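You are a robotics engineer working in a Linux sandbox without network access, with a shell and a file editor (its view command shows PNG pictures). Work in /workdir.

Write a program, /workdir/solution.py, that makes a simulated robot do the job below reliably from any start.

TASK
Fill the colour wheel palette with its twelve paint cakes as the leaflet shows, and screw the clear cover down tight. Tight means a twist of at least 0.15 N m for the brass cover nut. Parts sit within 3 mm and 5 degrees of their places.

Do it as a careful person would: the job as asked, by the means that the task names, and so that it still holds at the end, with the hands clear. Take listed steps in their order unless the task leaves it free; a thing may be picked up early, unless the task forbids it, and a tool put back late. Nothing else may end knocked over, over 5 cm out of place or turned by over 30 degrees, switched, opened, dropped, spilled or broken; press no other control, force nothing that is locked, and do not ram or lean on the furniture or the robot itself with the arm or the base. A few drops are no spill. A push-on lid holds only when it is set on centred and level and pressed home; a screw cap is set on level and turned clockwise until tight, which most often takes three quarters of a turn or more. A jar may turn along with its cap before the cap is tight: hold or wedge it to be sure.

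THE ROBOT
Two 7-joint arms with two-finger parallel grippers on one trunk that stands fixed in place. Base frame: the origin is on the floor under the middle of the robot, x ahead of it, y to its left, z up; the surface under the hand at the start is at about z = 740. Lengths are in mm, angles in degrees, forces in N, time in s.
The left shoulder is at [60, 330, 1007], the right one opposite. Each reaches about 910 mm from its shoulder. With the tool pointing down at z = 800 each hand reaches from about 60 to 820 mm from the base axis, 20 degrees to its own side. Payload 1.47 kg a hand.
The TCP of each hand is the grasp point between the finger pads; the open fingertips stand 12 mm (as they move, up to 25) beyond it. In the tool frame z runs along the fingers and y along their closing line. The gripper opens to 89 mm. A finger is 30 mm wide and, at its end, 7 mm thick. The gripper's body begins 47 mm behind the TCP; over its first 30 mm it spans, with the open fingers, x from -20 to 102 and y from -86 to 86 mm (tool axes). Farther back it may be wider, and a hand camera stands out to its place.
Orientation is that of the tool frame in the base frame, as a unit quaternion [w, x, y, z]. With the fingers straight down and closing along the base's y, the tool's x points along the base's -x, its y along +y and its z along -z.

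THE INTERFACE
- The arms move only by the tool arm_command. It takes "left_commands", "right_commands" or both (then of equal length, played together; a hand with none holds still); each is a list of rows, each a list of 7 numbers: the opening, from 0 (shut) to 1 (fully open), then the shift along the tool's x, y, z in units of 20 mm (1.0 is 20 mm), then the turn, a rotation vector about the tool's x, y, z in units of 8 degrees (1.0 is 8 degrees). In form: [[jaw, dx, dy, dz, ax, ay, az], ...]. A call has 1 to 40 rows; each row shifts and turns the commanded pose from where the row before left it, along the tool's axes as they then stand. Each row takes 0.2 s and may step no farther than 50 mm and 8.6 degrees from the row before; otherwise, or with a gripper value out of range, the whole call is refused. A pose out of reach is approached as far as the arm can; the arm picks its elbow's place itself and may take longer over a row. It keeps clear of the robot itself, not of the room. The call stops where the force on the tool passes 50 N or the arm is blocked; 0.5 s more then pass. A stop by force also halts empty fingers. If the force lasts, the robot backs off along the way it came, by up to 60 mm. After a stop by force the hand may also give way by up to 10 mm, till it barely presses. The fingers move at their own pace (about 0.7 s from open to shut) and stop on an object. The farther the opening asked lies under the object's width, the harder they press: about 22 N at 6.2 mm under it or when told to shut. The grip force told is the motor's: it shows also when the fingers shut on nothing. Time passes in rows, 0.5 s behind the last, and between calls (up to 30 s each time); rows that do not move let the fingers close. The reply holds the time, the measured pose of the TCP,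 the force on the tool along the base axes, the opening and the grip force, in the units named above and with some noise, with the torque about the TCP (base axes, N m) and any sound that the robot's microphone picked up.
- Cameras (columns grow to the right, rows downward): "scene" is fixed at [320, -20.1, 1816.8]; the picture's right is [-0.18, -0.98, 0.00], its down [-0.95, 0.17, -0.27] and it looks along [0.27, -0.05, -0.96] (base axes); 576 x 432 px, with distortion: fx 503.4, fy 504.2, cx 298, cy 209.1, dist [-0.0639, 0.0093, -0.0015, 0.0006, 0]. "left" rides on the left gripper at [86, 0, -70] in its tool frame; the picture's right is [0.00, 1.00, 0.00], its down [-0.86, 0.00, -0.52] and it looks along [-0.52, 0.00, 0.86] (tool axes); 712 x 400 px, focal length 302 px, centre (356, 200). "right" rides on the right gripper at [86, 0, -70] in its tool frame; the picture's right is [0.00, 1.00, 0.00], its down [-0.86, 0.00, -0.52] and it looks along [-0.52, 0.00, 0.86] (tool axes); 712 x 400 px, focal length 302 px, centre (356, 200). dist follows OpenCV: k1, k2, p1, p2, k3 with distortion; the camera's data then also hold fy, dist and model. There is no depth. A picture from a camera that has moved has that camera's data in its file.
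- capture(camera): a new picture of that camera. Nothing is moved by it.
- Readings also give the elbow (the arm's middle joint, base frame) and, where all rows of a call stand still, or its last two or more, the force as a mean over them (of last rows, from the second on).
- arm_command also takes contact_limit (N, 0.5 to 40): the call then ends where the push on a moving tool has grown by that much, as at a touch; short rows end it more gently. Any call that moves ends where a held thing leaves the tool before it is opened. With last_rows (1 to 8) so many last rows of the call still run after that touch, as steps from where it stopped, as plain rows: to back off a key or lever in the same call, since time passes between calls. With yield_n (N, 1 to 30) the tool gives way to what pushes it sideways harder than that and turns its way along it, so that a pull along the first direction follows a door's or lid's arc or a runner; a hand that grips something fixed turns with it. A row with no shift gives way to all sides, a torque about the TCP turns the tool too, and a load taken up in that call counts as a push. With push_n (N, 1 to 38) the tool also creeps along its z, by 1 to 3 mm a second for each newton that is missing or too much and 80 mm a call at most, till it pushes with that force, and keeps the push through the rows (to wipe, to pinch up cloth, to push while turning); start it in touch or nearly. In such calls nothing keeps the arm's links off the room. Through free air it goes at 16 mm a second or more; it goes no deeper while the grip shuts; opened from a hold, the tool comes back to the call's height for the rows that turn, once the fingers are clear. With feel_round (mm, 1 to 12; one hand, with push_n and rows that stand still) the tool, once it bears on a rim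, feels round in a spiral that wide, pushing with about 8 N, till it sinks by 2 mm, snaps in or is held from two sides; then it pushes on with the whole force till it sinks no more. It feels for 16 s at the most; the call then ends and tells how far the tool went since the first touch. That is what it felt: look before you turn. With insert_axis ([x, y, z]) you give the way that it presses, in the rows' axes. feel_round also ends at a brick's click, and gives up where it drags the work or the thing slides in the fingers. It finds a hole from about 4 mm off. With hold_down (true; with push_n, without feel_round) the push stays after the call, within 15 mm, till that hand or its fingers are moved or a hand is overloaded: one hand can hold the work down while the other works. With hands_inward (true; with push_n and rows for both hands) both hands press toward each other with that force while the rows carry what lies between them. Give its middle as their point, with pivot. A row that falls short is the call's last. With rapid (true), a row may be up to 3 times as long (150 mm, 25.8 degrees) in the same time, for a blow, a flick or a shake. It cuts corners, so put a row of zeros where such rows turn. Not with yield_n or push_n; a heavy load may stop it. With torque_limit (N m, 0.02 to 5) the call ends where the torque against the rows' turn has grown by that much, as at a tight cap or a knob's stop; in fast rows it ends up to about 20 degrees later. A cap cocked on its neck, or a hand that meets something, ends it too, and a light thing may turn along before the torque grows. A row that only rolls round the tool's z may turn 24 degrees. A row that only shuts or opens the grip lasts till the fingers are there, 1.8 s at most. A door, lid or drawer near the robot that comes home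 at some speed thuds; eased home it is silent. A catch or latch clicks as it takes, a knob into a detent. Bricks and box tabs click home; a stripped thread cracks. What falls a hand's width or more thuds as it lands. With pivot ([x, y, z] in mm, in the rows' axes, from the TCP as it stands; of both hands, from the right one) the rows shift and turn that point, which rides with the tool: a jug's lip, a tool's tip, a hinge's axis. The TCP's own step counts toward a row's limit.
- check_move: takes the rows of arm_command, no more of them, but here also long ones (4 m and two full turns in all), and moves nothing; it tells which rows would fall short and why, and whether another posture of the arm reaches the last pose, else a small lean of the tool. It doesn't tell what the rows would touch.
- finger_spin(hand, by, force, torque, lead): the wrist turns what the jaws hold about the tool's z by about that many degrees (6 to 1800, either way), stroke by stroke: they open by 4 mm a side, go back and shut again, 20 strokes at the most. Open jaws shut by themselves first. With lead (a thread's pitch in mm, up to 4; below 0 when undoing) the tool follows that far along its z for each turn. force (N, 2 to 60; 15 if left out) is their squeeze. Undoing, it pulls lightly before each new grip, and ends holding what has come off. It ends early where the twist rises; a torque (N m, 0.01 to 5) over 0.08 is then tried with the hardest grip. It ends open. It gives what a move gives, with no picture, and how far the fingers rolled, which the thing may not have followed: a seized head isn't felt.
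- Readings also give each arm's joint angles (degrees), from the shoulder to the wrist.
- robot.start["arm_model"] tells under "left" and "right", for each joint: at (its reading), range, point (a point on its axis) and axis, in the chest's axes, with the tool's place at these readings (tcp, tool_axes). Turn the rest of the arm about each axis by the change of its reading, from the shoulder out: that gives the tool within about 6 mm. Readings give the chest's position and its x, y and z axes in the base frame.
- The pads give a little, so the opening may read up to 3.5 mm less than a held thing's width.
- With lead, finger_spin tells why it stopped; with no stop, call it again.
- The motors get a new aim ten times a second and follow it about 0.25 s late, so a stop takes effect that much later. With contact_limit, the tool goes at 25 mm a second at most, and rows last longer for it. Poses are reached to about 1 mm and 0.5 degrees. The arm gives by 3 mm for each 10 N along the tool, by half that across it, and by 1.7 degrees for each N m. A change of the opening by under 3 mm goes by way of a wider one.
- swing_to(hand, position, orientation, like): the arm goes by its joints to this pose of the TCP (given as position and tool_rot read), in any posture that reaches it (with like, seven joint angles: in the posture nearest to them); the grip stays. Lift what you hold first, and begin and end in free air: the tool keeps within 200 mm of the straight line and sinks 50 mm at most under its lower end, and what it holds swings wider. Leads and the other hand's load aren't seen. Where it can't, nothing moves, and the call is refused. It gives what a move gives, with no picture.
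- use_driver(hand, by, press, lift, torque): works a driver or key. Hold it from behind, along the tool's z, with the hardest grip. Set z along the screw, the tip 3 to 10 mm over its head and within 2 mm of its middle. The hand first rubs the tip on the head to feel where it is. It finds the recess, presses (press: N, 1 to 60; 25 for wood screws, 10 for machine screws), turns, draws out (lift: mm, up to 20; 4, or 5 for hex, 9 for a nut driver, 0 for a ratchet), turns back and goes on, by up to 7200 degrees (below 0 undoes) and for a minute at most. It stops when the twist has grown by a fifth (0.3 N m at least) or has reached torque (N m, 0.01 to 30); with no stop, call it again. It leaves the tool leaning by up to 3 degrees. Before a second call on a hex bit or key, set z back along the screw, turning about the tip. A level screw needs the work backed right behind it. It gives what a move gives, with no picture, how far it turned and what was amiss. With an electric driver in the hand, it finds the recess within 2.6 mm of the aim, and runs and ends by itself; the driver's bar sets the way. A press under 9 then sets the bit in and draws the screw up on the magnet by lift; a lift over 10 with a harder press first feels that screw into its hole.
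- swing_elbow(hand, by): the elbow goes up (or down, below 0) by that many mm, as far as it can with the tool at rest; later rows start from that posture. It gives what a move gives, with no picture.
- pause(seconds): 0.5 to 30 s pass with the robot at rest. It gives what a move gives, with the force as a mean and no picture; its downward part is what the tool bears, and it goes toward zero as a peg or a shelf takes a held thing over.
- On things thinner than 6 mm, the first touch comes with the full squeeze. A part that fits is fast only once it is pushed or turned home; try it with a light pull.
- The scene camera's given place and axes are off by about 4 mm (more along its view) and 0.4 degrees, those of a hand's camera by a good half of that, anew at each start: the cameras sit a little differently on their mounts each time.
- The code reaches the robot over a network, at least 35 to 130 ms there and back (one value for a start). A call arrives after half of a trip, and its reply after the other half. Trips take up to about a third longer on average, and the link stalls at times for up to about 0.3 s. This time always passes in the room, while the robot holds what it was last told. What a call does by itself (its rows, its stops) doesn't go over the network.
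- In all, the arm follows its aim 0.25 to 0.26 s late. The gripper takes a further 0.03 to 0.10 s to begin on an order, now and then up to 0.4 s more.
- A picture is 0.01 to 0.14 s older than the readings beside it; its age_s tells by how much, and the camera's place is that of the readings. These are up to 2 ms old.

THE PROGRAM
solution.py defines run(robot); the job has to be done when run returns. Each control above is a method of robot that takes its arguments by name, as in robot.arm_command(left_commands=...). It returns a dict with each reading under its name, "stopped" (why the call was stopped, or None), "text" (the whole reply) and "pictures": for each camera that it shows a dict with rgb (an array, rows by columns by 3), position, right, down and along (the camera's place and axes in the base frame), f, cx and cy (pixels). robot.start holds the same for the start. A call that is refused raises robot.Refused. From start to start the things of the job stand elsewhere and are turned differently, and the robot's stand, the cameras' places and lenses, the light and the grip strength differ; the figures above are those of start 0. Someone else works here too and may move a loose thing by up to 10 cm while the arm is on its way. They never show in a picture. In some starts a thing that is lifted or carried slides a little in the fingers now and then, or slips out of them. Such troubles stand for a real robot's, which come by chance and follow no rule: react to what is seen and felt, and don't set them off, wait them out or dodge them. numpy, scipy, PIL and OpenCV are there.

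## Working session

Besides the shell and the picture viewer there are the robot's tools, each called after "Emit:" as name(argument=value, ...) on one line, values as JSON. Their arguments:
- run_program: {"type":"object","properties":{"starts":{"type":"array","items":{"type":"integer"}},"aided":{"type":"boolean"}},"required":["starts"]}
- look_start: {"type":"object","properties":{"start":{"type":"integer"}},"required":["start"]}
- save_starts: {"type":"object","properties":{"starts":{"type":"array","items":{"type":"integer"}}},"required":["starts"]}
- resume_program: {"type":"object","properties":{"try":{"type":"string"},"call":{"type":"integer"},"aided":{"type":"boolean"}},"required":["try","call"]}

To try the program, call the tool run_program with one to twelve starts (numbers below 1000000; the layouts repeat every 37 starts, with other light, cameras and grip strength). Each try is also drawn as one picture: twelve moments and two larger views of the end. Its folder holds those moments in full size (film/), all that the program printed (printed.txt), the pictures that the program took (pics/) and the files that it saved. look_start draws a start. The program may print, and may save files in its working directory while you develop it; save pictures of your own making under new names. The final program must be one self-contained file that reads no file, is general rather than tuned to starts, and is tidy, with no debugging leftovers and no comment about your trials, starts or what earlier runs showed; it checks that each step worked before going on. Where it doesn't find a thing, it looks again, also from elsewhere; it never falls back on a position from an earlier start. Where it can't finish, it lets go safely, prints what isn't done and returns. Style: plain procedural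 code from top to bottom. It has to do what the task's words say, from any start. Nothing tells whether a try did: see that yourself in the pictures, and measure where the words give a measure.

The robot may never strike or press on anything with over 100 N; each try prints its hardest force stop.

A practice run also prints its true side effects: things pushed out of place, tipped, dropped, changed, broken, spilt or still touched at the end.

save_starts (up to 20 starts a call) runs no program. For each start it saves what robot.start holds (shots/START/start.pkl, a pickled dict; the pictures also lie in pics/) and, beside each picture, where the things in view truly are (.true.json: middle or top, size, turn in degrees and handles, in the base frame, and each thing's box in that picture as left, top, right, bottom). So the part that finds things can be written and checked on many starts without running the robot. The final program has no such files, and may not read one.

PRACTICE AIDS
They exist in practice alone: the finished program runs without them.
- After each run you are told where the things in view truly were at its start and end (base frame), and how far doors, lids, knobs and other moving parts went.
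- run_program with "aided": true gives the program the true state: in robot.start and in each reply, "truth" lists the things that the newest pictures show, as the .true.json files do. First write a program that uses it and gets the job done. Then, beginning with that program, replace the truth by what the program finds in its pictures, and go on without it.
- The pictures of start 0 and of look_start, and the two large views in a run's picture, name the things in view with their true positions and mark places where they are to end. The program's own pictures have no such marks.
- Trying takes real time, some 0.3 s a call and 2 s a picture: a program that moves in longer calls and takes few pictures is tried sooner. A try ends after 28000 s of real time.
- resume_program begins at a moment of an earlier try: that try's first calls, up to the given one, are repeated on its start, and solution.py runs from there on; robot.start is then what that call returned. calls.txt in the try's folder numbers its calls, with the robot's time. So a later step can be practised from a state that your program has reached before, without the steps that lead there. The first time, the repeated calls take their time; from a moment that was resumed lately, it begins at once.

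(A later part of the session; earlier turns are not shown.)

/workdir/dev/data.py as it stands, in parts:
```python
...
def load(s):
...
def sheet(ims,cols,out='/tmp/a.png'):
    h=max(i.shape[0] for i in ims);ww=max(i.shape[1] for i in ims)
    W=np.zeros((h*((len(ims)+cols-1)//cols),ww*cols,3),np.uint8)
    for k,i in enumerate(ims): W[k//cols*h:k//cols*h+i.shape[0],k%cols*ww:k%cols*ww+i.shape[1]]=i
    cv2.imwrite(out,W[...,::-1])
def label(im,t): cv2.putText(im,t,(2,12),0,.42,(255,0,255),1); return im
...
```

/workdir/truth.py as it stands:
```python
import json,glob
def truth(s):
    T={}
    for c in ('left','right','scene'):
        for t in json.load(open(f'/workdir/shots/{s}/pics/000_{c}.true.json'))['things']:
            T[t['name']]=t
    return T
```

View /workdir/start0/pics/000_scene.png

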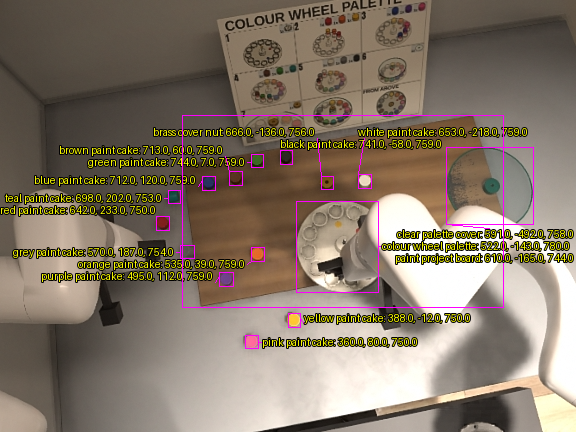

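```bash
cd /workdir && cat dev/gather.py dev/t1.py; python -c "
from truth import truth
import json
for n,t in truth(0).items(): print(json.dumps(t)[:400])
"; ls runs; ls runs/006_start0 runs/007_start0; cat runs/006_start0/printed.txt | head -60
```

```text
import pickle, time
LOG=[]
_look=look
def look(w,hand):
    w.reply = w.robot.pause(seconds=0.5)
    r=w.robot.capture(camera=hand); picture=r["pictures"][hand]
    LOG.append(dict(tag=w.tag,hand=hand,pic=picture,place=measured(w,hand)[0],gap=gap(w,hand),truth=r['truth'],J=w.reply[hand+'_joint angles'],elbow=w.reply[hand+'_elbow'],aim=w.aim[hand]))
    for t in r['truth']: w.T[t['name']]=t
    return make_view(w, hand, picture, measured(w, hand)[0], gap(w, hand))
def run(robot):
    w=Record(robot=robot,reply=robot.start,aim={},jaw={'left':1.0,'right':1.0},mount={h:np.zeros(6) for h in OTHER},leaflet_foot=780.,things={},T={t['name']:t for t in robot.start['truth']})
    for h in OTHER: w.aim[h]=measured(w,h)
    w.tag='survey'
    for hand,x,y,tilt in [('left',470,220,15),('left',600,220,31),('left',720,220,31),('right',470,-330,15),('right',660,-330,31),('right',720,-50,31),('right',600,-50,31),('right',470,-50,15)]:
        view_from(w,hand,[x,y,1070],0,tilt)
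    T=w.T
    b=T.get('paint project board',{'centre':[660,-90,0],'yaw':-90})
    w.board=Record(centre=np.array(b['centre'][:2],float),rot=turn((b['yaw']+90)*UP)[:2,:2]); w.leaflet_foot=w.board.centre[0]+160+LEAFLET_GAP
    c=np.array(T['colour wheel palette']['centre'])-[0,0,22.6]
    w.palette=Record(centre=c,rot=np.eye(3))
    for n,t in T.items():
        k=n.split()[0] if 'cake' in n else 'nut' if 'nut' in n else 'cover' if 'cover' in n else None
        if k:
            p=np.array(t['centre'],float); g=np.array([board_inset(w,p-d)-board_inset(w,p+d) for d in np.eye(3)]); g=unit(g) if length(g)>0 else level(0)
            a=np.radians(t['tilt']); w.things[k]=Record(centre=p,axis=np.cos(a)*UP+np.sin(a)*g)
    w.tag='calib'
    bear=compass(c-SHOULDER['right'])
    for roll,tilt in ((-135,-5),(-45,25),(45,25),(135,-5)):
        rot=tool(bear+roll,tilt); view_from(w,'right',c-215*rot@CAMERA_AXES[:,2],bear+roll,tilt)
    w.tag='cover'
    travel(w,'right',w.things['cover'].centre+[0,0,62],tool(-60)); look(w,'right')
    names=[n for n,t in w.things.items() if n in('grey','black','white','brown','nut','yellow') or t.axis[2]<.99]
    t0=time.time(); G=[(n,plan_grasp(w,n)) for n in names]
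    for n,g in sorted(G,key=lambda q:q[1] is None or q[1].hand=='left'):
        if g is None: print('no grasp',n,w.things[n].centre); continue
        w.tag=n; w.jaw[g.hand]=0.75
        if g.cost>60: print('costly',n,round(g.cost))
        if not travel(w,g.hand,g.place-g.rot[:,2]*36,g.rot): print('short',n,g.hand,g.place.round(),round(wrist_roll(g.hand,g.place,g.rot)))
        look(w,g.hand)
    w.tag='calib'
    bear=compass(c-SHOULDER['left'])
    for roll,tilt in ((0,45),(-150,-22)):
        rot=tool(bear+roll,tilt); view_from(w,'left',c-250*rot@CAMERA_AXES[:,2],bear+roll,tilt)
    pickle.dump(dict(log=LOG,T=T),open('log.pkl','wb'))
_cp=unwind
def unwind(w,hand,goal,rot,step):
    print('posture',hand,w.tag,goal.round(),measured(w,hand)[0].round(),round(wrist_roll(hand,goal,rot)),np.round(w.reply[hand+'_joint angles']),(w.reply['stopped'] or '')[:60])
    _cp(w,hand,goal,rot,step)
    print('   ->',np.round(w.reply[hand+'_joint angles']))
def run(robot):
    w=Record(robot=robot,reply=robot.pause(seconds=0.5),aim={},jaw={'left':.75,'right':1.0},mount={h:np.zeros(6) for h in OTHER},leaflet_foot=780.,things={})
    for h in OTHER: w.aim[h]=measured(w,h)
    def P(t): print(t,measured(w,'left')[0].round(),np.round(w.reply['left_joint angles']),np.round(w.reply['left_elbow']),w.reply['clock'],w.reply['stopped'])
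    P('start')
    shift(w,'left',[0,0,50]); P('up')
    for k in range(4):
        send(w,'left',[[.75,0,0,0,0,0,3]]); P('roll')
    for k in range(1):
        send(w,'left',[[.75,0,0,0,0,0,-3]]*4); P('roll back')
    r=robot.swing_elbow(hand='left',by=60); w.reply=r; P('elbow'); print(r['text'][:200])
    w.aim['left']=measured(w,'left')
    follow(w,'left',[(np.array([493,265,862.]),tool(0))]); P('moved')
    r=robot.swing_elbow(hand='left',by=60); w.reply=r; P('elbow'); print(r['text'][:200])
    follow(w,'left',[(np.array([400,330,862.]),tool(-120))]); P('moved')
    r=robot.swing_elbow(hand='left',by=60); w.reply=r; P('elbow'); print(r['text'][:200])
    follow(w,'left',[(np.array([400,330,862.]),tool(120))]); P('moved')
    follow(w,'left',[(np.array([400,330,862.]),tool(-120))]); P('moved')
    follow(w,'left',[(np.array([560,300,862.]),tool(120))]); P('moved')
    follow(w,'left',[(np.array([560,300,862.]),tool(-120))]); P('moved')
{"name": "colour wheel palette", "centre": [522.0, -143.0, 780.0], "size": [198.0, 198.0, 62.0], "yaw": -89.0, "tilt": 0, "foot_top_z": [749.0, 811.0], "box": [296, 201, 378, 292]}
{"name": "yellow paint cake", "centre": [388.0, -12.0, 750.0], "size": [26.0, 26.0, 20.0], "yaw": -146.0, "tilt": 0, "foot_top_z": [740.0, 760.0], "box": [288, 313, 300, 327]}
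{"name": "orange paint cake", "centre": [535.0, 39.0, 759.0], "size": [26.0, 26.0, 20.0], "yaw": -73.0, "tilt": 0, "foot_top_z": [749.0, 769.0], "box": [251, 247, 264, 261]}
{"name": "red paint cake", "centre": [642.0, 233.0, 750.0], "size": [26.0, 26.0, 20.0], "yaw": 167.0, "tilt": 0, "foot_top_z": [740.0, 760.0], "box": [156, 216, 169, 230]}
{"name": "pink paint cake", "centre": [360.0, 80.0, 750.0], "size": [26.0, 26.0, 20.0], "yaw": -171.0, "tilt": 0, "foot_top_z": [740.0, 760.0], "box": [245, 335, 258, 348]}
{"name": "purple paint cake", "centre": [495.0, 112.0, 759.0], "size": [26.0, 26.0, 20.0], "yaw": 87.0, "tilt": 0, "foot_top_z": [749.0, 769.0], "box": [219, 272, 233, 286]}
{"name": "blue paint cake", "centre": [712.0, 120.0, 759.0], "size": [26.0, 26.0, 20.0], "yaw": 41.0, "tilt": 0, "foot_top_z": [749.0, 769.0], "box": [202, 176, 215, 190]}
{"name": "teal paint cake", "centre": [698.0, 202.0, 753.0], "size": [26.0, 26.0, 20.0], "yaw": -179.0, "tilt": 90, "foot_top_z": [738.0, 768.0], "box": [168, 190, 180, 203]}
{"name": "green paint cake", "centre": [744.0, 7.0, 759.0], "size": [26.0, 26.0, 20.0], "yaw": 6.0, "tilt": 0, "foot_top_z": [749.0, 769.0], "box": [251, 154, 263, 167]}
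{"name": "brown paint cake", "centre": [713.0, 60.0, 759.0], "size": [26.0, 26.0, 20.0], "yaw": 2.0, "tilt": 0, "foot_top_z": [749.0, 769.0], "box": [229, 171, 242, 185]}
{"name": "black paint cake", "centre": [741.0, -58.0, 759.0], "size": [26.0, 26.0, 20.0], "yaw": -161.0, "tilt": 0, "foot_top_z": [749.0, 769.0], "box": [280, 150, 292, 164]}
{"name": "grey paint cake", "centre": [570.0, 187.0, 754.0], "size": [26.0, 26.0, 20.0], "yaw": 23.0, "tilt": 28, "foot_top_z": [737.0, 771.0], "box": [180, 245, 194, 258]}
{"name": "white paint cake", "centre": [653.0, -218.0, 759.0], "size": [26.0, 26.0, 20.0], "yaw": -73.0, "tilt": 0, "foot_top_z": [749.0, 769.0], "box": [358, 174, 371, 188]}
{"name": "clear palette cover", "centre": [591.0, -492.0, 758.0], "size": [192.0, 192.0, 19.0], "yaw": 1.0, "tilt": 0, "foot_top_z": [749.0, 768.0], "box": [446, 147, 533, 224]}
{"name": "brass cover nut", "centre": [666.0, -136.0, 756.0], "size": [28.0, 28.0, 14.0], "yaw": -44.0, "tilt": 0, "foot_top_z": [749.0, 763.0], "box": [321, 176, 333, 189]}
{"name": "paint project board", "centre": [610.0, -165.0, 744.0], "size": [680.0, 320.0, 9.0], "yaw": -90.0, "tilt": 0, "foot_top_z": [740.0, 749.0], "box": [182, 115, 503, 307]}
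002_start1
004_start0
005_start0
006_start0
007_start0
008_start0
009_start0
010_start1
010_start25
011_start1
011_start11
011_start14
011_start18
011_start29
011_start30
011_start33
011_start4
011_start8
011_start9
012_start29
runs/006_start0:
calls.txt
film.png
log.pkl
printed.txt
solution.py

runs/007_start0:
calls.txt
film.png
log.pkl
printed.txt
solution.py
mv [534.9  39.1 900. ] err [-0.1  0.1  0. ] F [-0.1, -0.3, -0.7] T [0.03, 0.02, -0.01] gap 48.8 0.0 t 3.2 
(0, 0, -3) [-0.5 -1.   0.2] [75.8, 39.3, -51.0, 88.5, 32.1, 67.6, -71.5]
(0, 0, -3) [-0.4 -0.5  1. ] [75.7, 39.5, -50.8, 88.6, 32.2, 67.3, -71.5]
(0.4, 0, 0) [ 0.2 -0.6  1. ] [75.5, 39.6, -50.7, 88.4, 32.3, 67.4, -71.6]
(0.4, 0, 0) [-0.1  0.5 -0.2] [75.4, 39.8, -50.6, 88.2, 32.3, 67.4, -71.5]
(0.4, 0, 0) [-0.5  0.6  0. ] [75.4, 39.8, -50.6, 88.2, 32.3, 67.4, -71.5]
(0.4, 0, 0) [-0.9  0.6  0. ] [75.4, 39.8, -50.6, 88.2, 32.3, 67.4, -71.5]
(0.4, 0, 0) [-0.1  0.1  1. ] [75.2, 39.8, -50.6, 87.9, 32.3, 67.6, -71.5]
(-0.4, 0, 0) [-0.5 -0.1  0.6] [75.4, 39.7, -50.6, 88.3, 32.3, 67.3, -71.6]
(-0.4, 0, 0) [-0.1 -0.3  0.1] [75.3, 39.7, -50.6, 88.3, 32.3, 67.4, -71.6]
(-0.4, 0, 0) [-0.6  1.   0. ] [75.5, 39.7, -50.5, 88.2, 32.2, 67.4, -71.4]
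(-0.4, 0, 0) [-0.4  0.2 -0.1] [75.5, 39.6, -50.6, 88.5, 32.2, 67.3, -71.5]
(-0.4, 0, 0) [0.  0.2 0. ] [75.5, 39.6, -50.6, 88.5, 32.2, 67.3, -71.5]
(0, 0.4, 0) [ 0.  -0.3 -0.1] [75.5, 39.6, -50.6, 88.5, 32.2, 67.3, -71.5]
(0, 0.4, 0) [-0.8 -0.8  0.2] [75.7, 39.4, -50.6, 88.7, 32.1, 67.2, -71.4]
(0, 0.4, 0) [-0.9 -0.2  0.2] [75.6, 39.6, -50.5, 88.5, 32.2, 67.3, -71.3]
(0, 0.4, 0) [ 0.3 -0.9  0.3] [75.4, 39.7, -50.5, 88.3, 32.2, 67.3, -71.4]
(0, -0.4, 0) [-1.   0.1 -0.1] [75.6, 39.5, -50.5, 88.5, 32.1, 67.2, -71.3]
(0, -0.4, 0) [ 0.2 -0.9  0.1] [75.5, 39.5, -50.5, 88.5, 32.1, 67.2, -71.4]
(0, -0.4, 0) [ 0.  -0.3  0.2] [75.5, 39.5, -50.5, 88.5, 32.1, 67.2, -71.4]
(0, -0.4, 0) [0.  0.1 0.1] [75.5, 39.5, -50.5, 88.5, 32.1, 67.2, -71.4]
(0, 0, -3) [ 0.  -0.3  0.7] [75.4, 39.6, -50.4, 88.7, 32.2, 66.9, -71.5]
(0.5, 0, -3) [ 0.7 -0.6  0.8] [75.1, 39.9, -50.1, 88.7, 32.4, 66.6, -71.7]
(0.5, 0, -3) [ 0.1 -0.6  0.6] [75.1, 40.1, -49.9, 88.9, 32.5, 66.3, -71.7]
(-0.5, 0, -3) [-0.4 -0.3  0.5] [75.2, 40.2, -49.7, 89.3, 32.6, 65.8, -71.8]
(-0.5, 0, -3) [ 0.3 -0.5 -0.3] [75.0, 40.4, -49.5, 89.6, 32.8, 65.3, -71.9]
(0, 0.5, -3) [ 0.4 -1.  -0.2] [75.0, 40.5, -49.3, 89.8, 32.9, 64.9, -72.0]
(0, 0.5, -3) [ 0.6 -0.6 -0.5] [74.8, 40.8, -49.0, 89.8, 33.1, 64.7, -72.0]
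(0, -0.5, -3) [ 0.2 -1.3 -0.5] [74.8, 40.9, -48.9, 90.2, 33.2, 64.2, -72.2]
(0, -0.5, -3) [-0.8 -0.2  0.4] [74.9, 40.9, -48.8, 90.5, 33.2, 63.9, -72.2]
mv [536.8  38.6 785.6] err [ 1.8 -0.4  0.6] F [0.2, -0.3, 1.1] T [0.01, -0.01, 0.0] gap 48.8 0.1 t 27.0 
grip [535.9  38.6 785.6] err [ 0.9 -0.4  0.6] F [0.0, -0.2, 0.7] T [0.0, -0.02, -0.02] gap 26.1 21.9 t 28.4 
mv [535.5  39.1 849.2] err [ 0.5  0.1 -0.8] F [0.7, 0.2, -0.1] T [0.01, -0.03, 0.02] gap 26.1 21.5 t 29.5 
mv [ 586.5 -181.8  854.8] err [-0.96 -2.1  -2.2 ] F [-0.4, -0.2, 0.3] T [-0.01, -0.01, -0.01] gap 26.1 21.8 t 31.5 
mv [ 585.2 -180.7  803.2] err [-2.26 -1.   -1.8 ] F [0.0, 0.2, -0.1] T [-0.03, 0.0, 0.01] gap 26.1 22.0 t 32.5 
   truth [('colour wheel palette', [522.0, -143.0, 780.0], -89.0, 0), ('orange paint cake', [585.0, -180.0, 776.0], -103.0, 0)]
ins 0 [ 586.7 -179.8  794.5] err [-0.76 -0.1   4.5 ] F [0.1, 0.6, 0.6] T [0.01, 0.0, 0.04] gap 26.1 21.9 t 35.6 stopped in row 12 (right hand): the force on the tool changed by as much as was asked; the
   truth [('colour wheel palette', [522.0, -143.0, 780.0], -89.0, 0), ('orange paint cake', [587.0, -179.0, 768.0], -103.0, 0)]
mv [ 586.5 -178.7  810. ] err [-0.96  1.    1.  ] F [0.1, -0.4, -0.5] T [0.0, 0.0, -0.01] gap 26.1 21.9 t 36.5 
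mv [ 589.  -179.6  805.7] err [0.04 0.1  0.7 ] F [0.0, -1.0, 0.0] T [-0.02, 0.0, -0.01] gap 26.1 22.6 t 37.3 
   truth [('colour wheel palette', [522.0, -143.0, 780.0], -89.0, 0), ('orange paint cake', [589.0, -179.0, 779.0], -103.0, 0)]
ins 1.5 [ 589.6 -179.6  802.1] err [ 0.64  0.1  12.1 ] F [-0.2, 0.8, -0.4] T [0.0, 0.02, 0.01] gap 26.1 21.9 t 39.3 stopped in row 7 (right hand): the force on the tool changed by as much as was asked; the 
   truth [('colour wheel palette', [522.0, -143.0, 780.0], -89.0, 0), ('orange paint cake', [590.0, -179.0, 776.0], -103.0, 0)]
mv [ 587.8 -179.7  809.4] err [-1.16  0.    0.4 ] F [0.7, 0.0, 0.0] T [0.01, 0.0, 0.0] gap 26.1 21.9 t 40.2 
mv [ 589.9 -179.3  805.1] err [-0.06  0.4   0.1 ] F [0.3, 0.2, -0.2] T [0.02, 0.03, -0.01] gap 26.1 21.4 t 41.0 
   truth [('colour wheel palette', [522.0, -143.0, 780.0], -89.0, 0), ('orange paint cake', [590.0, -179.0, 778.0], -103.0, 0)]
ins 2.5 [ 589.3 -179.9  801.6] err [-0.66 -0.2  11.6 ] F [-2.5, 0.6, 1.4] T [-0.01, 0.08, 0.0] gap 26.1 21.5 t 42.9 stopped in row 6 (right hand): the force on the tool changed by as much as was asked; the 
   truth [('colour wheel palette', [522.0, -143.0, 780.0], -89.0, 0), ('orange paint cake', [589.0, -180.0, 775.0], -103.0, 0)]
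mv [ 590.5 -179.4  808.8] err [ 0.54  0.3  -0.2 ] F [0.5, 0.4, 0.3] T [-0.04, -0.01, -0.02] gap 26.1 21.9 t 43.8 
mv [ 590.7 -179.2  803.6] err [-0.26  0.5  -1.4 ] F [-0.4, 0.2, -0.6] T [0.03, 0.04, 0.0] gap 26.1 21.9 t 44.5 
   truth [('colour wheel palette', [522.0, -143.0, 780.0], -89.0, 0), ('orange paint cake', [591.0, -179.0, 777.0], -103.0, 1)]
ins 3.5 [ 591.7 -179.8  802.6] err [ 0.74 -0.1  12.6 ] F [0.1, 0.2, -0.4] T [0.0, -0.01, 0.01] gap 26.1 22.4 t 45.8 stopped in row 3 (right hand): the force on the tool changed by as much as was asked; the 
   truth [('colour wheel palette', [522.0, -143.0, 780.0], -89.0, 0), ('orange paint cake', [592.0, -179.0, 776.0], -103.0, 1)]
mv [ 591.1 -179.1  809. ] err [0.14 0.6  0.  ] F [-0.4, 0.0, 0.5] T [-0.01, 0.01, 0.0] gap 26.1 22.0 t 46.7 
mv [ 587.7 -179.6  805.7] err [0.24 0.1  0.7 ] F [0.7, -0.3, -0.8] T [0.0, -0.03, 0.02] gap 26.1 21.4 t 47.5 
   truth [('colour wheel palette', [522.0, -143.0, 780.0], -89.0, 0), ('orange paint cake', [588.0, -179.0, 779.0], -103.0, 0)]
ins 0 [ 587.1 -179.8  800.1] err [-0.36 -0.1  10.1 ] F [0.9, -0.7, -0.8] T [-0.02, 0.0, -0.03] gap 26.1 21.7 t 49.8 stopped in row 8 (right hand): the force on the tool changed by as much as was asked; the 
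   truth [('colour wheel palette', [522.0, -143.0, 780.0], -89.0, 0), ('orange paint cake', [587.0, -179.0, 773.0], -103.0, 0)]
grip [ 587.1 -179.8  800.2] err [0.  0.  0.1] F [0.2, -0.3, 0.0] T [-0.01, 0.0, 0.0] gap 33.4 0.0 t 51.3 
mv [ 586.7 -177.   857.7] err [-0.76  2.7   0.7 ] F [-0.3, -0.4, 0.2] T [0.01, -0.03, -0.01] gap 33.4 0.0 t 52.2 
```

```bash
cd /workdir && sed -n 60,120p runs/006_start0/printed.txt | cut -c1-330; echo; cat runs/007_start0/printed.txt | cut -c1-330; echo; cat runs/008_start0/printed.txt runs/009_start0/printed.txt | cut -c1-400 | head -40
cat > /tmp/x.py <<'E'
exec(open('/workdir/dev/data.py').read())
ims=[]
for r in ('006','007'):
    L=pickle.load(open(f'runs/{r}_start0/log.pkl','rb'))
    for e in L:
        print(r,e['tag'],e['hand'],list(e.keys()),e['state'].keys() if 0 else '')
        ims.append(label(cv2.resize(np.array(e['pic']['rgb']),None,fx=.6,fy=.6,interpolation=cv2.INTER_AREA),r+' '+str(e['tag'])))
sheet(ims[:16],4)
E
python /tmp/x.py
```

```text
mv [ 586.7 -177.   857.7] err [-0.76  2.7   0.7 ] F [-0.3, -0.4, 0.2] T [0.01, -0.03, -0.01] gap 33.4 0.0 t 52.2 
   truth [('colour wheel palette', [522.0, -143.0, 780.0], -89.0, 0), ('orange paint cake', [587.0, -180.0, 768.0], -103.0, 0)]
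mv [ 593.7 -489.3  860.5] err [2.7 2.7 0.5] F [0.1, 0.4, 0.3] T [-0.04, 0.02, 0.03] gap 61.7 0.0 t 55.3 
mv [ 594.  -490.5  812.6] err [3.  1.5 2.6] F [0.2, 0.3, -0.4] T [-0.02, -0.02, 0.03] gap 61.7 0.1 t 57.1 
mv [ 592.4 -491.4  782.7] err [1.4 0.6 1.7] F [1.4, 0.5, 0.1] T [-0.02, -0.01, 0.01] gap 61.7 0.1 t 58.1 
grip [ 592.2 -491.5  782.7] err [1.2 0.5 1.7] F [-0.3, -0.8, -0.4] T [-0.06, -0.05, 0.01] gap 34.0 22.4 t 59.8 
mv [ 591.5 -493.   872.2] err [ 0.5 -1.   2.2] F [-0.7, 0.3, -1.1] T [-0.01, -0.04, -0.01] gap 34.0 21.9 t 61.2 
mv [ 525.4 -143.3  870.2] err [ 3.2  -0.55  0.2 ] F [-0.1, -0.8, -1.4] T [0.0, 0.02, 0.02] gap 34.0 21.8 t 63.8 
mv [ 524.8 -142.3  845.9] err [ 2.6   0.45 -1.1 ] F [-0.1, 0.7, -1.0] T [-0.02, -0.01, 0.03] gap 34.0 22.4 t 64.5 
   truth [('colour wheel palette', [522.0, -143.0, 780.0], -89.0, 0), ('clear palette cover', [524.0, -143.0, 821.0], 1.0, 0), ('brass cover nut', [666.0, -136.0, 756.0], -44.0, 0)]
cover down [ 523.6 -142.6  843.6] err [ 1.4   0.15 36.6 ] F [-0.6, 0.1, 0.0] T [-0.01, 0.03, 0.0] gap 34.0 21.4 t 66.4 stopped in row 6 (right hand): the force on the tool changed by as much as was asked; the 
   truth [('colour wheel palette', [522.0, -143.0, 780.0], -89.0, 0), ('clear palette cover', [524.0, -143.0, 819.0], 1.0, 0), ('brass cover nut', [666.0, -136.0, 756.0], -44.0, 0)]

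feel [ 522.7 -142.8  814. ] err [ -1.6  -0.3 -31.1] F [0.1, 0.4, 0.4] T [0.01, -0.03, 0.0] gap 33.9 21.6 t 71.5 stopped in row 3 (right hand): it sank and bears again, or is held from two sides; the com
   TEXT ['right_ft_force: [0.1, 0.4, 0.4]', 'right_mean force: [-0.82, -0.04, 0.51]', 'right_torque: [0.01, -0.03, 0.0]', 'right_finger_gap: 33.9', 'right_finger_force: 21.6', "right joints allow a turn about the tool's z of: [290.0, -100.0]", 'the right tool went since the first touch: [-1.3, -0.4, -30.1]', 'stopped in row 3 (r
   truth [('colour wheel palette', [522.0, -143.0, 780.0], -89.0, 0), ('clear palette cover', [523.0, -143.0, 790.0], 1.0, 0), ('brass cover nut', [666.0, -136.0, 756.0], -44.0, 0)]
cover down [ 522.8 -142.5  814. ] err [0.1 0.3 8. ] F [0.3, 0.0, 0.2] T [0.01, -0.02, 0.02] gap 33.9 21.6 t 72.9 stopped in row 4 (right hand): the force on the tool changed by as much as was asked; the 
   truth [('colour wheel palette', [522.0, -143.0, 780.0], -89.0, 0), ('clear palette cover', [523.0, -143.0, 790.0], 1.0, 0), ('brass cover nut', [666.0, -136.0, 756.0], -44.0, 0)]
grip [ 522.8 -142.5  814. ] err [0. 0. 0.] F [-0.1, 0.6, 0.6] T [0.02, -0.03, -0.01] gap 54.0 0.2 t 74.4 
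mv [ 521.8 -142.2  878.1] err [-0.4   0.55 -1.9 ] F [0.1, -0.2, -0.3] T [-0.03, 0.0, 0.0] gap 54.0 0.0 t 75.4 
   truth [('colour wheel palette', [522.0, -143.0, 780.0], -89.0, 0), ('clear palette cover', [523.0, -143.0, 789.0], 1.0, 0), ('brass cover nut', [666.0, -136.0, 756.0], -44.0, 0)]
mv [ 666.4 -135.5  880.6] err [0.4 0.5 0.6] F [0.5, -0.2, 0.6] T [-0.02, -0.01, 0.03] gap 48.3 0.1 t 77.3 
mv [ 667.2 -137.5  810.6] err [ 1.2 -1.5  0.6] F [0.7, 0.0, -0.2] T [-0.01, -0.01, -0.01] gap 48.3 0.1 t 78.2 
mv [ 665.9 -136.   777.5] err [-0.1  0.  -0.5] F [0.8, -0.7, -0.6] T [0.05, 0.0, 0.03] gap 48.3 0.1 t 79.7 
grip [ 667.  -136.1  777.8] err [ 1.  -0.1 -0.2] F [0.4, -0.2, -0.6] T [-0.04, -0.02, -0.01] gap 28.1 22.3 t 81.6 
   truth [('brass cover nut', [667.0, -136.0, 756.0], -44.0, 1)]
mv [ 666.4 -136.2  869.2] err [ 0.4 -0.2 -0.8] F [-0.2, -0.9, -1.4] T [0.01, 0.01, -0.01] gap 27.9 21.8 t 82.8 
mv [ 521.5 -141.6  871.3] err [-0.7   1.15  1.3 ] F [0.7, -0.3, -1.1] T [0.02, 0.0, -0.02] gap 27.9 22.0 t 84.5 
mv [ 523.3 -144.2  845.9] err [ 1.1  -1.45 -0.1 ] F [-0.8, 0.0, -0.9] T [0.03, 0.0, 0.0] gap 27.9 22.2 t 86.3 
   truth [('colour wheel palette', [522.0, -143.0, 780.0], -89.0, 0), ('clear palette cover', [523.0, -143.0, 789.0], 1.0, 0), ('brass cover nut', [523.0, -144.0, 824.0], -39.0, 1)]
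nut down [ 522.2 -143.3  833.9] err [ 0.   -0.55 13.9 ] F [-0.6, -0.6, 0.3] T [0.01, 0.02, -0.01] gap 27.9 22.1 t 89.6 stopped in row 13 (right hand): the force on the tool changed by as much as was asked; the
   truth [('colour wheel palette', [522.0, -143.0, 780.0], -89.0, 0), ('clear palette cover', [523.0, -143.0, 789.0], 1.0, 0), ('brass cover nut', [522.0, -143.0, 812.0], -38.0, 0)]
feel [ 518.7 -145.6  832.3] err [-3.5 -2.3 -1.6] F [0.3, 0.7, 1.0] T [0.05, -0.01, -0.03] gap 27.1 21.9 t 106.1 stopped in row 3 (right hand): it sank and bears again, or is held from two sides; the com
   TEXT ['right_ft_force: [0.3, 0.7, 1.0]', 'right_mean force: [-0.07, -0.14, 4.11]', 'right_torque: [0.05, -0.01, -0.03]', 'right_finger_gap: 27.1', 'right_finger_force: 21.9', "right joints allow a turn about the tool's z of: [330.0, -60.0]", 'the right tool went since the first touch: [-3.6, -2.5, -1.5]', 'stopped in row 3 (r
   truth [('colour wheel palette', [519.0, -146.0, 780.0], -89.0, 0), ('clear palette cover', [520.0, -146.0, 789.0], 1.0, 0), ('brass cover nut', [519.0, -146.0, 812.0], -36.0, 0)]
spin [ 518.1 -145.3  831.9] err [-0.6  0.3 -0.4] F [0.4, 0.3, -0.3] T [0.02, 0.0, -0.03] gap 41.9 0.1 t 146.4 
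   TEXT ['right_ft_force: [0.4, 0.3, -0.3]', 'right_mean force: [0.09, 0.1, 0.06]', 'right_torque: [0.02, 0.0, -0.03]', 'right_finger_gap: 41.9', 'right_finger_force: 0.1', 'fingers rolled: 720.0', 'strokes: 5']
   truth [('colour wheel palette', [519.0, -146.0, 780.0], -89.0, 0), ('clear palette cover', [520.0, -146.0, 789.0], 1.0, 0), ('brass cover nut', [519.0, -146.0, 810.0], -34.0, 0)]
spin [ 518.6 -146.   830.6] err [-0.1 -0.4 -1.7] F [-0.5, -0.4, 0.8] T [0.0, -0.02, -0.03] gap 41.9 0.1 t 195.9 
   TEXT ['right_ft_force: [-0.5, -0.4, 0.8]', 'right_mean force: [0.14, -0.02, -0.04]', 'right_torque: [0.0, -0.02, -0.03]', 'right_finger_gap: 41.9', 'right_finger_force: 0.1', 'fingers rolled: 720.0', 'strokes: 6']
   truth [('colour wheel palette', [519.0, -146.0, 780.0], -89.0, 0), ('clear palette cover', [520.0, -146.0, 789.0], 1.0, 0), ('brass cover nut', [519.0, -146.0, 808.0], -33.0, 0)]
spin [ 518.6 -146.4  829.5] err [-0.1 -0.8 -2.8] F [0.4, -0.2, 0.8] T [0.01, 0.01, -0.01] gap 41.9 0.2 t 245.4 
   TEXT ['right_ft_force: [0.4, -0.2, 0.8]', 'right_mean force: [0.06, 0.21, 0.01]', 'right_torque: [0.01, 0.01, -0.01]', 'right_finger_gap: 41.9', 'right_finger_force: 0.2', 'fingers rolled: 720.0', 'strokes: 6']
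   truth [('colour wheel palette', [519.0, -146.0, 780.0], -89.0, 0), ('clear palette cover', [520.0, -146.0, 789.0], 1.0, 0), ('brass cover nut', [519.0, -146.0, 806.0], -34.0, 0)]

spin [ 520.6 -144.8  829. ] err [-0.3 -0.4  0. ] F [-0.2, 0.8, 0.2] T [-0.01, 0.01, 0.01] gap 41.5 0.1 t 248.8 the twist at the wrist rose to the torque asked for
   TEXT ['fingers rolled: 21.0', 'strokes: 2', 'stopped: the twist at the wrist rose to the torque asked for']
   truth [('colour wheel palette', [521.0, -144.0, 780.0], -89.0, 0), ('clear palette cover', [522.0, -144.0, 789.0], 1.0, 0), ('brass cover nut', [521.0, -144.0, 806.0], -67.0, 0)]
spin [ 520.5 -144.7  829.2] err [-0.4 -0.3  0.2] F [0.8, 0.2, -0.1] T [-0.02, 0.0, -0.01] gap 41.5 0.1 t 260.5 the twist at the wrist rose to the torque asked for
   TEXT ['fingers rolled: 2.0', 'strokes: 2', 'stopped: the twist at the wrist rose to the torque asked for']
   truth [('colour wheel palette', [521.0, -144.0, 780.0], -89.0, 0), ('clear palette cover', [522.0, -144.0, 789.0], 1.0, 0), ('brass cover nut', [521.0, -144.0, 806.0], -71.0, 0)]
spin 0.2 [ 520.7 -144.6  829.3] err [-0.3 -0.4  0. ] F [-0.5, 0.3, 0.1] T [-0.01, 0.03, 0.01] gap 41.6 0.0 t 248.8 the twist at the wrist rose to the torque asked for
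   TEXT ['fingers rolled: 21.0', 'strokes: 2', 'stopped: the twist at the wrist rose to the torque asked for']
   truth [('colour wheel palette', [521.0, -144.0, 780.0], -89.0, 0), ('brass cover nut', [521.0, -144.0, 806.0], -67.0, 0)]
spin 0.25 [ 520.6 -144.6  829.4] err [-0.4 -0.4  0.1] F [-0.4, 0.1, -0.3] T [0.03, 0.01, 0.0] gap 41.6 0.0 t 260.6 the twist at the wrist rose to the torque asked for
   TEXT ['fingers rolled: 2.0', 'strokes: 2', 'stopped: the twist at the wrist rose to the torque asked for']
   truth [('colour wheel palette', [521.0, -144.0, 780.0], -89.0, 0), ('brass cover nut', [521.0, -144.0, 806.0], -71.0, 0)]
spin 0.3 [ 520.5 -143.6  829.5] err [-0.5  0.6  0.2] F [1.2, 1.2, 0.6] T [0.01, 0.05, 0.04] gap 41.7 0.1 t 276.1 
   TEXT ['fingers rolled: 90.0', 'strokes: 2']
   truth [('colour wheel palette', [521.0, -144.0, 780.0], -89.0, 0), ('brass cover nut', [521.0, -144.0, 806.0], -72.0, 0)]
spin 0.4 [ 520.5 -143.7  829.8] err [-0.5  0.5  0.5] F [-0.1, 0.9, -0.4] T [0.0, 0.0, -0.01] gap 42.3 0.1 t 291.5 
   TEXT ['fingers rolled: 90.0', 'strokes: 2']
   truth [('colour wheel palette', [521.0, -144.0, 780.0], -90.0, 0), ('brass cover nut', [521.0, -144.0, 806.0], -73.0, 0)]
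grip [ 520.5 -143.7  829.8] err [0. 0. 0.] F [0.1, 0.4, 0.2] T [-0.01, -0.02, -0.03] gap 27.5 21.8 t 293.1 
[0.14, -0.14, 0.08]
mv [ 520.9 -144.1  843.4] err [ 0.4 -0.4 -1.4] F [-0.9, -0.2, -9.7] T [0.05, 0.03, -0.02] gap 27.5 21.9 t 297.1 
[-0.03, -0.04, -9.86]
mv [ 559.1 -274.2  843.8] err [-1.4 -0.5 -1. ] F [0.2, 0.8, -10.2] T [0.02, 0.0, 0.0] gap 27.5 22.0 t 303.1 
mv [ 559.8 -274.1  830.2] err [-0.7 -0.4  3.4] F [0.8, 0.2, -9.7] T [0.01, 0.06, -0.05] gap 27.5 21.5 t 305.6 stopped in row 9 (right hand): the force on the tool changed by as much as was asked; the 
grip [ 560.6 -274.   830.1] err [ 0.8  0.1 -0.1] F [0.3, -0.8, 0.0] T [0.0, 0.02, 0.0] gap 53.7 0.1 t 307.0 
mv [ 563.6 -276.6  908.8] err [ 3.1 -2.9 -1. ] F [0.6, -0.6, -0.2] T [0.0, 0.01, -0.01] gap 53.7 0.0 t 308.1 
   truth [('colour wheel palette', [560.0, -274.0, 780.0], -48.0, 0), ('brass cover nut', [560.0, -274.0, 806.0], -32.0, 0)]
006 held0 right ['tag', 'hand', 'pic', 'state', 'truth'] 
006 held right ['tag', 'hand', 'pic', 'state', 'truth'] 
006 over right ['tag', 'hand', 'pic', 'state', 'truth'] 
006 in right ['tag', 'hand', 'pic', 'state', 'truth'] 
006 over right ['tag', 'hand', 'pic', 'state', 'truth'] 
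006 in right ['tag', 'hand', 'pic', 'state', 'truth'] 
006 over right ['tag', 'hand', 'pic', 'state', 'truth'] 
006 in right ['tag', 'hand', 'pic', 'state', 'truth'] 
006 over right ['tag', 'hand', 'pic', 'state', 'truth'] 
006 in right ['tag', 'hand', 'pic', 'state', 'truth'] 
006 over right ['tag', 'hand', 'pic', 'state', 'truth'] 
006 in right ['tag', 'hand', 'pic', 'state', 'truth'] 
006 after right ['tag', 'hand', 'pic', 'state', 'truth'] 
006 cover right ['tag', 'hand', 'pic', 'state', 'truth'] 
006 cover right ['tag', 'hand', 'pic', 'state', 'truth'] 
006 cover right ['tag', 'hand', 'pic', 'state', 'truth'] 
006 coverheld0 right ['tag', 'hand', 'pic', 'state', 'truth'] 
006 coverheld right ['tag', 'hand', 'pic', 'state', 'truth'] 
006 coverover right ['tag', 'hand', 'pic', 'state', 'truth'] 
006 coverdown right ['tag', 'hand', 'pic', 'state', 'truth'] 
007 felt right ['tag', 'hand', 'pic', 'state', 'truth'] 
007 coverdown right ['tag', 'hand', 'pic', 'state', 'truth'] 
007 covered right ['tag', 'hand', 'pic', 'state', 'truth'] 
007 nut right ['tag', 'hand', 'pic', 'state', 'truth'] 
007 nut right ['tag', 'hand', 'pic', 'state', 'truth'] 
007 nutheld0 right ['tag', 'hand', 'pic', 'state', 'truth'] 
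007 nutheld right ['tag', 'hand', 'pic', 'state', 'truth'] 
007 nutover right ['tag', 'hand', 'pic', 'state', 'truth'] 
007 nutdown right ['tag', 'hand', 'pic', 'state', 'truth'] 
007 nutfelt right ['tag', 'hand', 'pic', 'state', 'truth'] 
007 spun right ['tag', 'hand', 'pic', 'state', 'truth'] 
007 spun right ['tag', 'hand', 'pic', 'state', 'truth'] 
007 spun right ['tag', 'hand', 'pic', 'state', 'truth'] 
```

View /tmp/a.png

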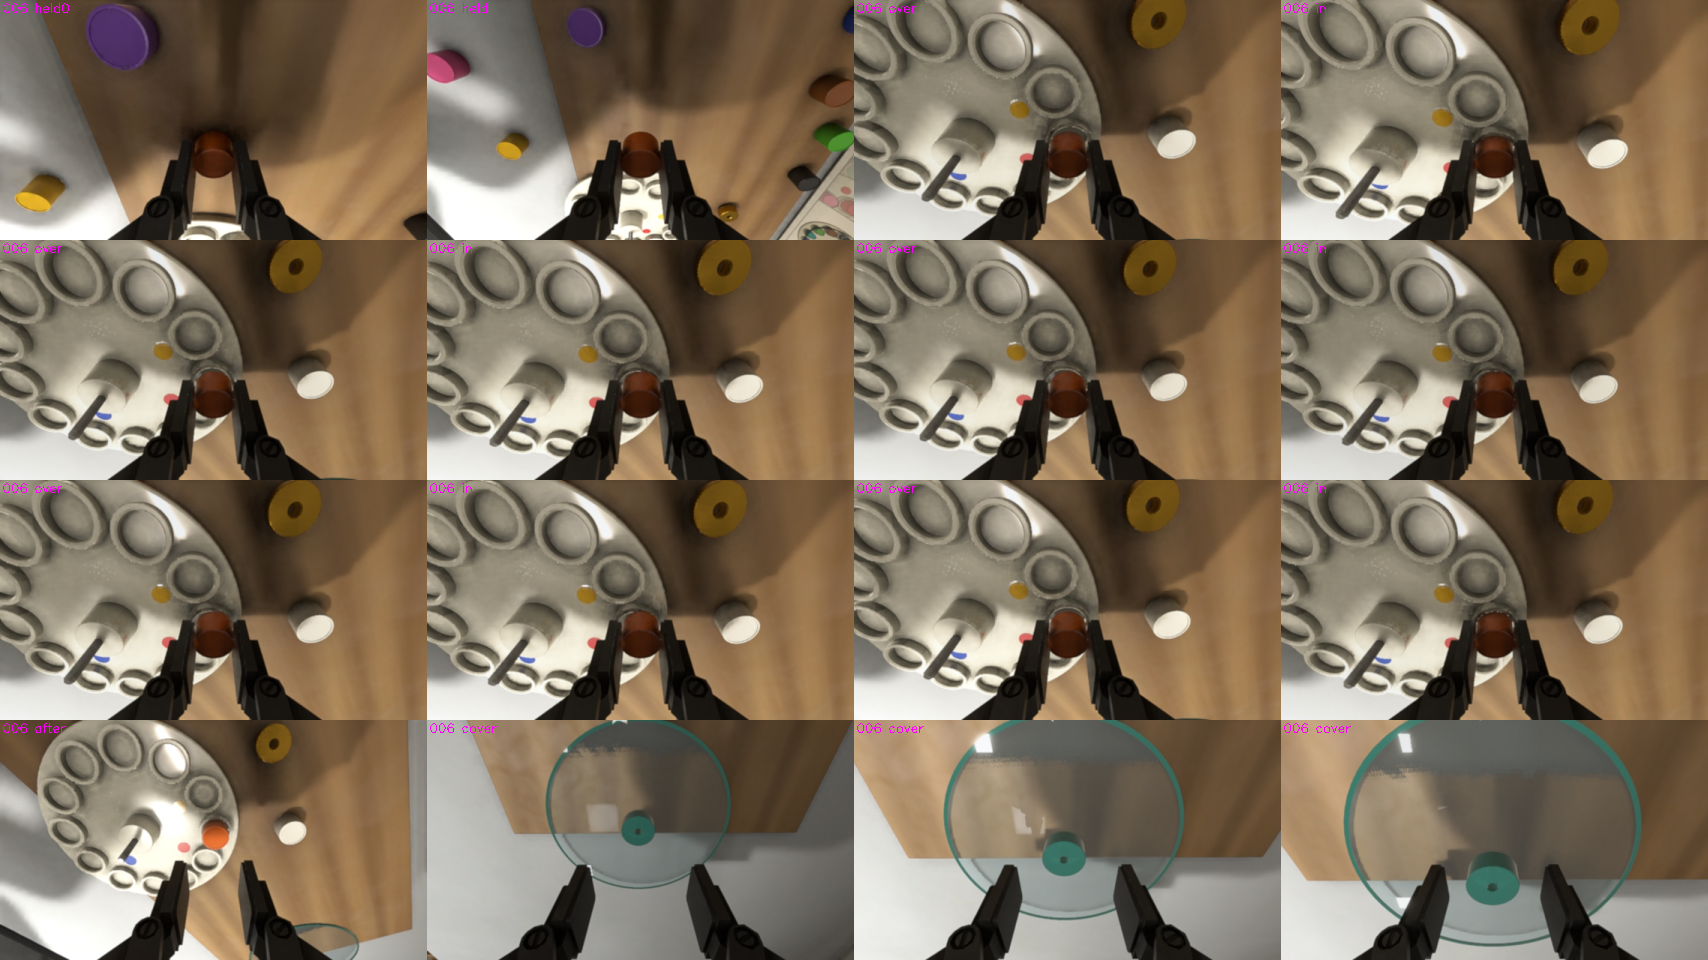

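```bash
cd /workdir && cp -r src /tmp/src_bak && cat > /tmp/x.py <<'E'
from truth import truth
import numpy as np
for s in range(37):
    T=truth(s)
    c=T.get('clear palette cover'); p=T.get('colour wheel palette'); b=T.get('paint project board'); n=T.get('brass cover nut')
    f=lambda t: (np.array(t['centre']).astype(int).tolist(),t['tilt']) if t else None
    print(s,'cov',f(c),'pal',f(p),'brd',f(b)[0][:2],'nut',f(n),[(k.split()[0],t['tilt']) for k,t in T.items() if 'cake' in k and t['tilt']>3])
E
PYTHONPATH=$PYTHONPATH:/workdir python /tmp/x.py
```

```text
0 cov ([591, -492, 758], 0) pal ([522, -143, 780], 0) brd [610, -165] nut ([666, -136, 756], 0) [('teal', 90), ('grey', 28)]
1 cov ([638, -383, 758], 0) pal ([386, -86, 776], 3) brd [610, -115] nut ([714, -95, 756], 0) [('orange', 90), ('grey', 90)]
2 cov ([630, -456, 758], 0) pal ([600, -144, 780], 0) brd [610, -165] nut ([535, -298, 756], 0) [('red', 90)]
3 cov ([513, -431, 758], 0) pal ([570, -165, 780], 0) brd [610, -165] nut ([709, -263, 756], 0) [('yellow', 28), ('blue', 90)]Traceback (most recent call last):
  File "/tmp/x.py", line 7, in <module>
    print(s,'cov',f(c),'pal',f(p),'brd',f(b)[0][:2],'nut',f(n),[(k.split()[0],t['tilt']) for k,t in T.items() if 'cake' in k and t['tilt']>3])
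                                        ~~~~^^^
TypeError: 'NoneType' object is not subscriptable
```

```bash
cd /workdir && cat > /tmp/x.py <<'E'
from truth import truth
import numpy as np
for s in range(4,37):
    T=truth(s)
    c=T.get('clear palette cover'); p=T.get('colour wheel palette'); b=T.get('paint project board'); n=T.get('brass cover nut')
    f=lambda t: ' '.join(map(str,np.array(t['centre']).astype(int).tolist()))+' t%d'%t['tilt'] if t else '-'
    print(s,'cov',f(c),'pal',f(p),'brd',f(b)[:8],'nut',f(n),' '.join('%s%d'%(k.split()[0],t['tilt']) for k,t in T.items() if 'cake' in k and t['tilt']>3))
E
PYTHONPATH=$PYTHONPATH:/workdir python /tmp/x.py
```

```text
4 cov 709 -396 758 t0 pal 656 -53 780 t0 brd - nut 643 -234 756 t0 teal90
5 cov 611 -463 758 t0 pal 625 -160 780 t0 brd 610 -165 nut 560 29 756 t0 green29
6 cov 537 -453 758 t0 pal 611 -148 780 t0 brd 610 -165 nut 460 -179 756 t0 pink31
7 cov 638 -464 758 t0 pal 570 -165 780 t0 brd 610 -165 nut 731 -88 756 t0 
8 cov 643 -463 758 t0 pal 518 -142 780 t0 brd 610 -165 nut 574 -334 756 t0 teal90
9 cov 647 -464 758 t0 pal 460 -213 780 t0 brd 610 -165 nut 482 -376 756 t0 brown24
10 cov 655 -396 758 t0 pal 605 -42 780 t0 brd 660 -65  nut 397 -145 747 t0 yellow33
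11 cov 648 -418 758 t0 pal 570 -115 780 t0 brd 610 -115 nut 498 -289 756 t0 red32 pink32 teal31 brown28
12 cov 665 -404 758 t0 pal 671 -138 780 t0 brd 660 -115 nut 504 55 756 t0 yellow24 blue24
13 cov 541 -433 758 t0 pal 639 -160 780 t0 brd 610 -165 nut 470 -254 756 t0 
14 cov 662 -441 758 t0 pal 569 -155 780 t0 brd 609 -155 nut 440 -321 751 t39 yellow90 white31
15 cov 600 -470 758 t0 pal 541 -141 780 t0 brd 610 -165 nut 391 -84 747 t0 blue27
16 cov 582 -467 758 t0 pal 570 -165 780 t0 brd 610 -165 nut 409 -273 747 t0 
17 cov 517 -443 758 t0 pal 570 -165 780 t0 brd 610 -165 nut 394 -239 747 t0 
18 cov 517 -400 758 t0 pal 619 -146 780 t0 brd 610 -165 nut 348 -194 747 t0 purple90 grey90
19 cov 596 -489 758 t0 pal 549 -161 780 t0 brd 610 -165 nut 387 -153 747 t0 
20 cov 646 -456 758 t0 pal 686 -184 780 t0 brd 660 -165 nut 403 -97 747 t0 
21 cov 647 -371 758 t0 pal 570 -115 780 t0 brd 610 -115 nut 411 -185 747 t0 
22 cov 562 -365 758 t0 pal 570 -65 780 t0 brd 610 -65  nut 398 23 747 t0 
23 cov 706 -405 758 t0 pal 620 -115 780 t0 brd - nut 527 -353 756 t0 orange32
24 cov 506 -447 758 t0 pal 570 -165 780 t0 brd 610 -165 nut 736 -241 756 t0 blue90 teal26
25 cov 585 -452 758 t0 pal 570 -165 780 t0 brd 610 -165 nut 385 -157 747 t0 orange30 black90 grey90
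26 cov 649 -422 758 t0 pal 620 -165 780 t0 brd 660 -165 nut 454 -158 747 t0 
27 cov 608 -464 758 t0 pal 570 -165 780 t0 brd 610 -165 nut 465 -412 756 t0 yellow90
28 cov 635 -441 758 t0 pal 570 -165 780 t0 brd 610 -165 nut 396 -238 747 t0 blue27
29 cov 610 -476 758 t0 pal 396 -89 777 t4 brd 610 -165 nut 361 -250 747 t0 red30
30 cov 636 -442 758 t0 pal 570 -165 780 t0 brd 610 -165 nut 442 -298 751 t40 pink90 green90
31 cov 567 -373 758 t0 pal 497 -32 780 t0 brd 610 -65  nut 718 -8 756 t0 pink32 purple32
32 cov 599 -457 758 t0 pal 570 -165 780 t0 brd 610 -165 nut 370 -50 747 t0 purple90 black27
33 cov 582 -260 758 t0 pal 570 35 780 t0 brd 610 35 7 nut 509 202 756 t0 
34 cov 693 -377 758 t0 pal 620 -65 780 t0 brd 660 -65  nut 427 -203 747 t0 teal31
35 cov 552 -482 758 t0 pal 570 -186 780 t0 brd 610 -186 nut 630 -312 756 t0 pink90 green32
36 cov 582 -465 758 t0 pal 570 -165 780 t0 brd 610 -165 nut 348 -220 747 t0 green90
```

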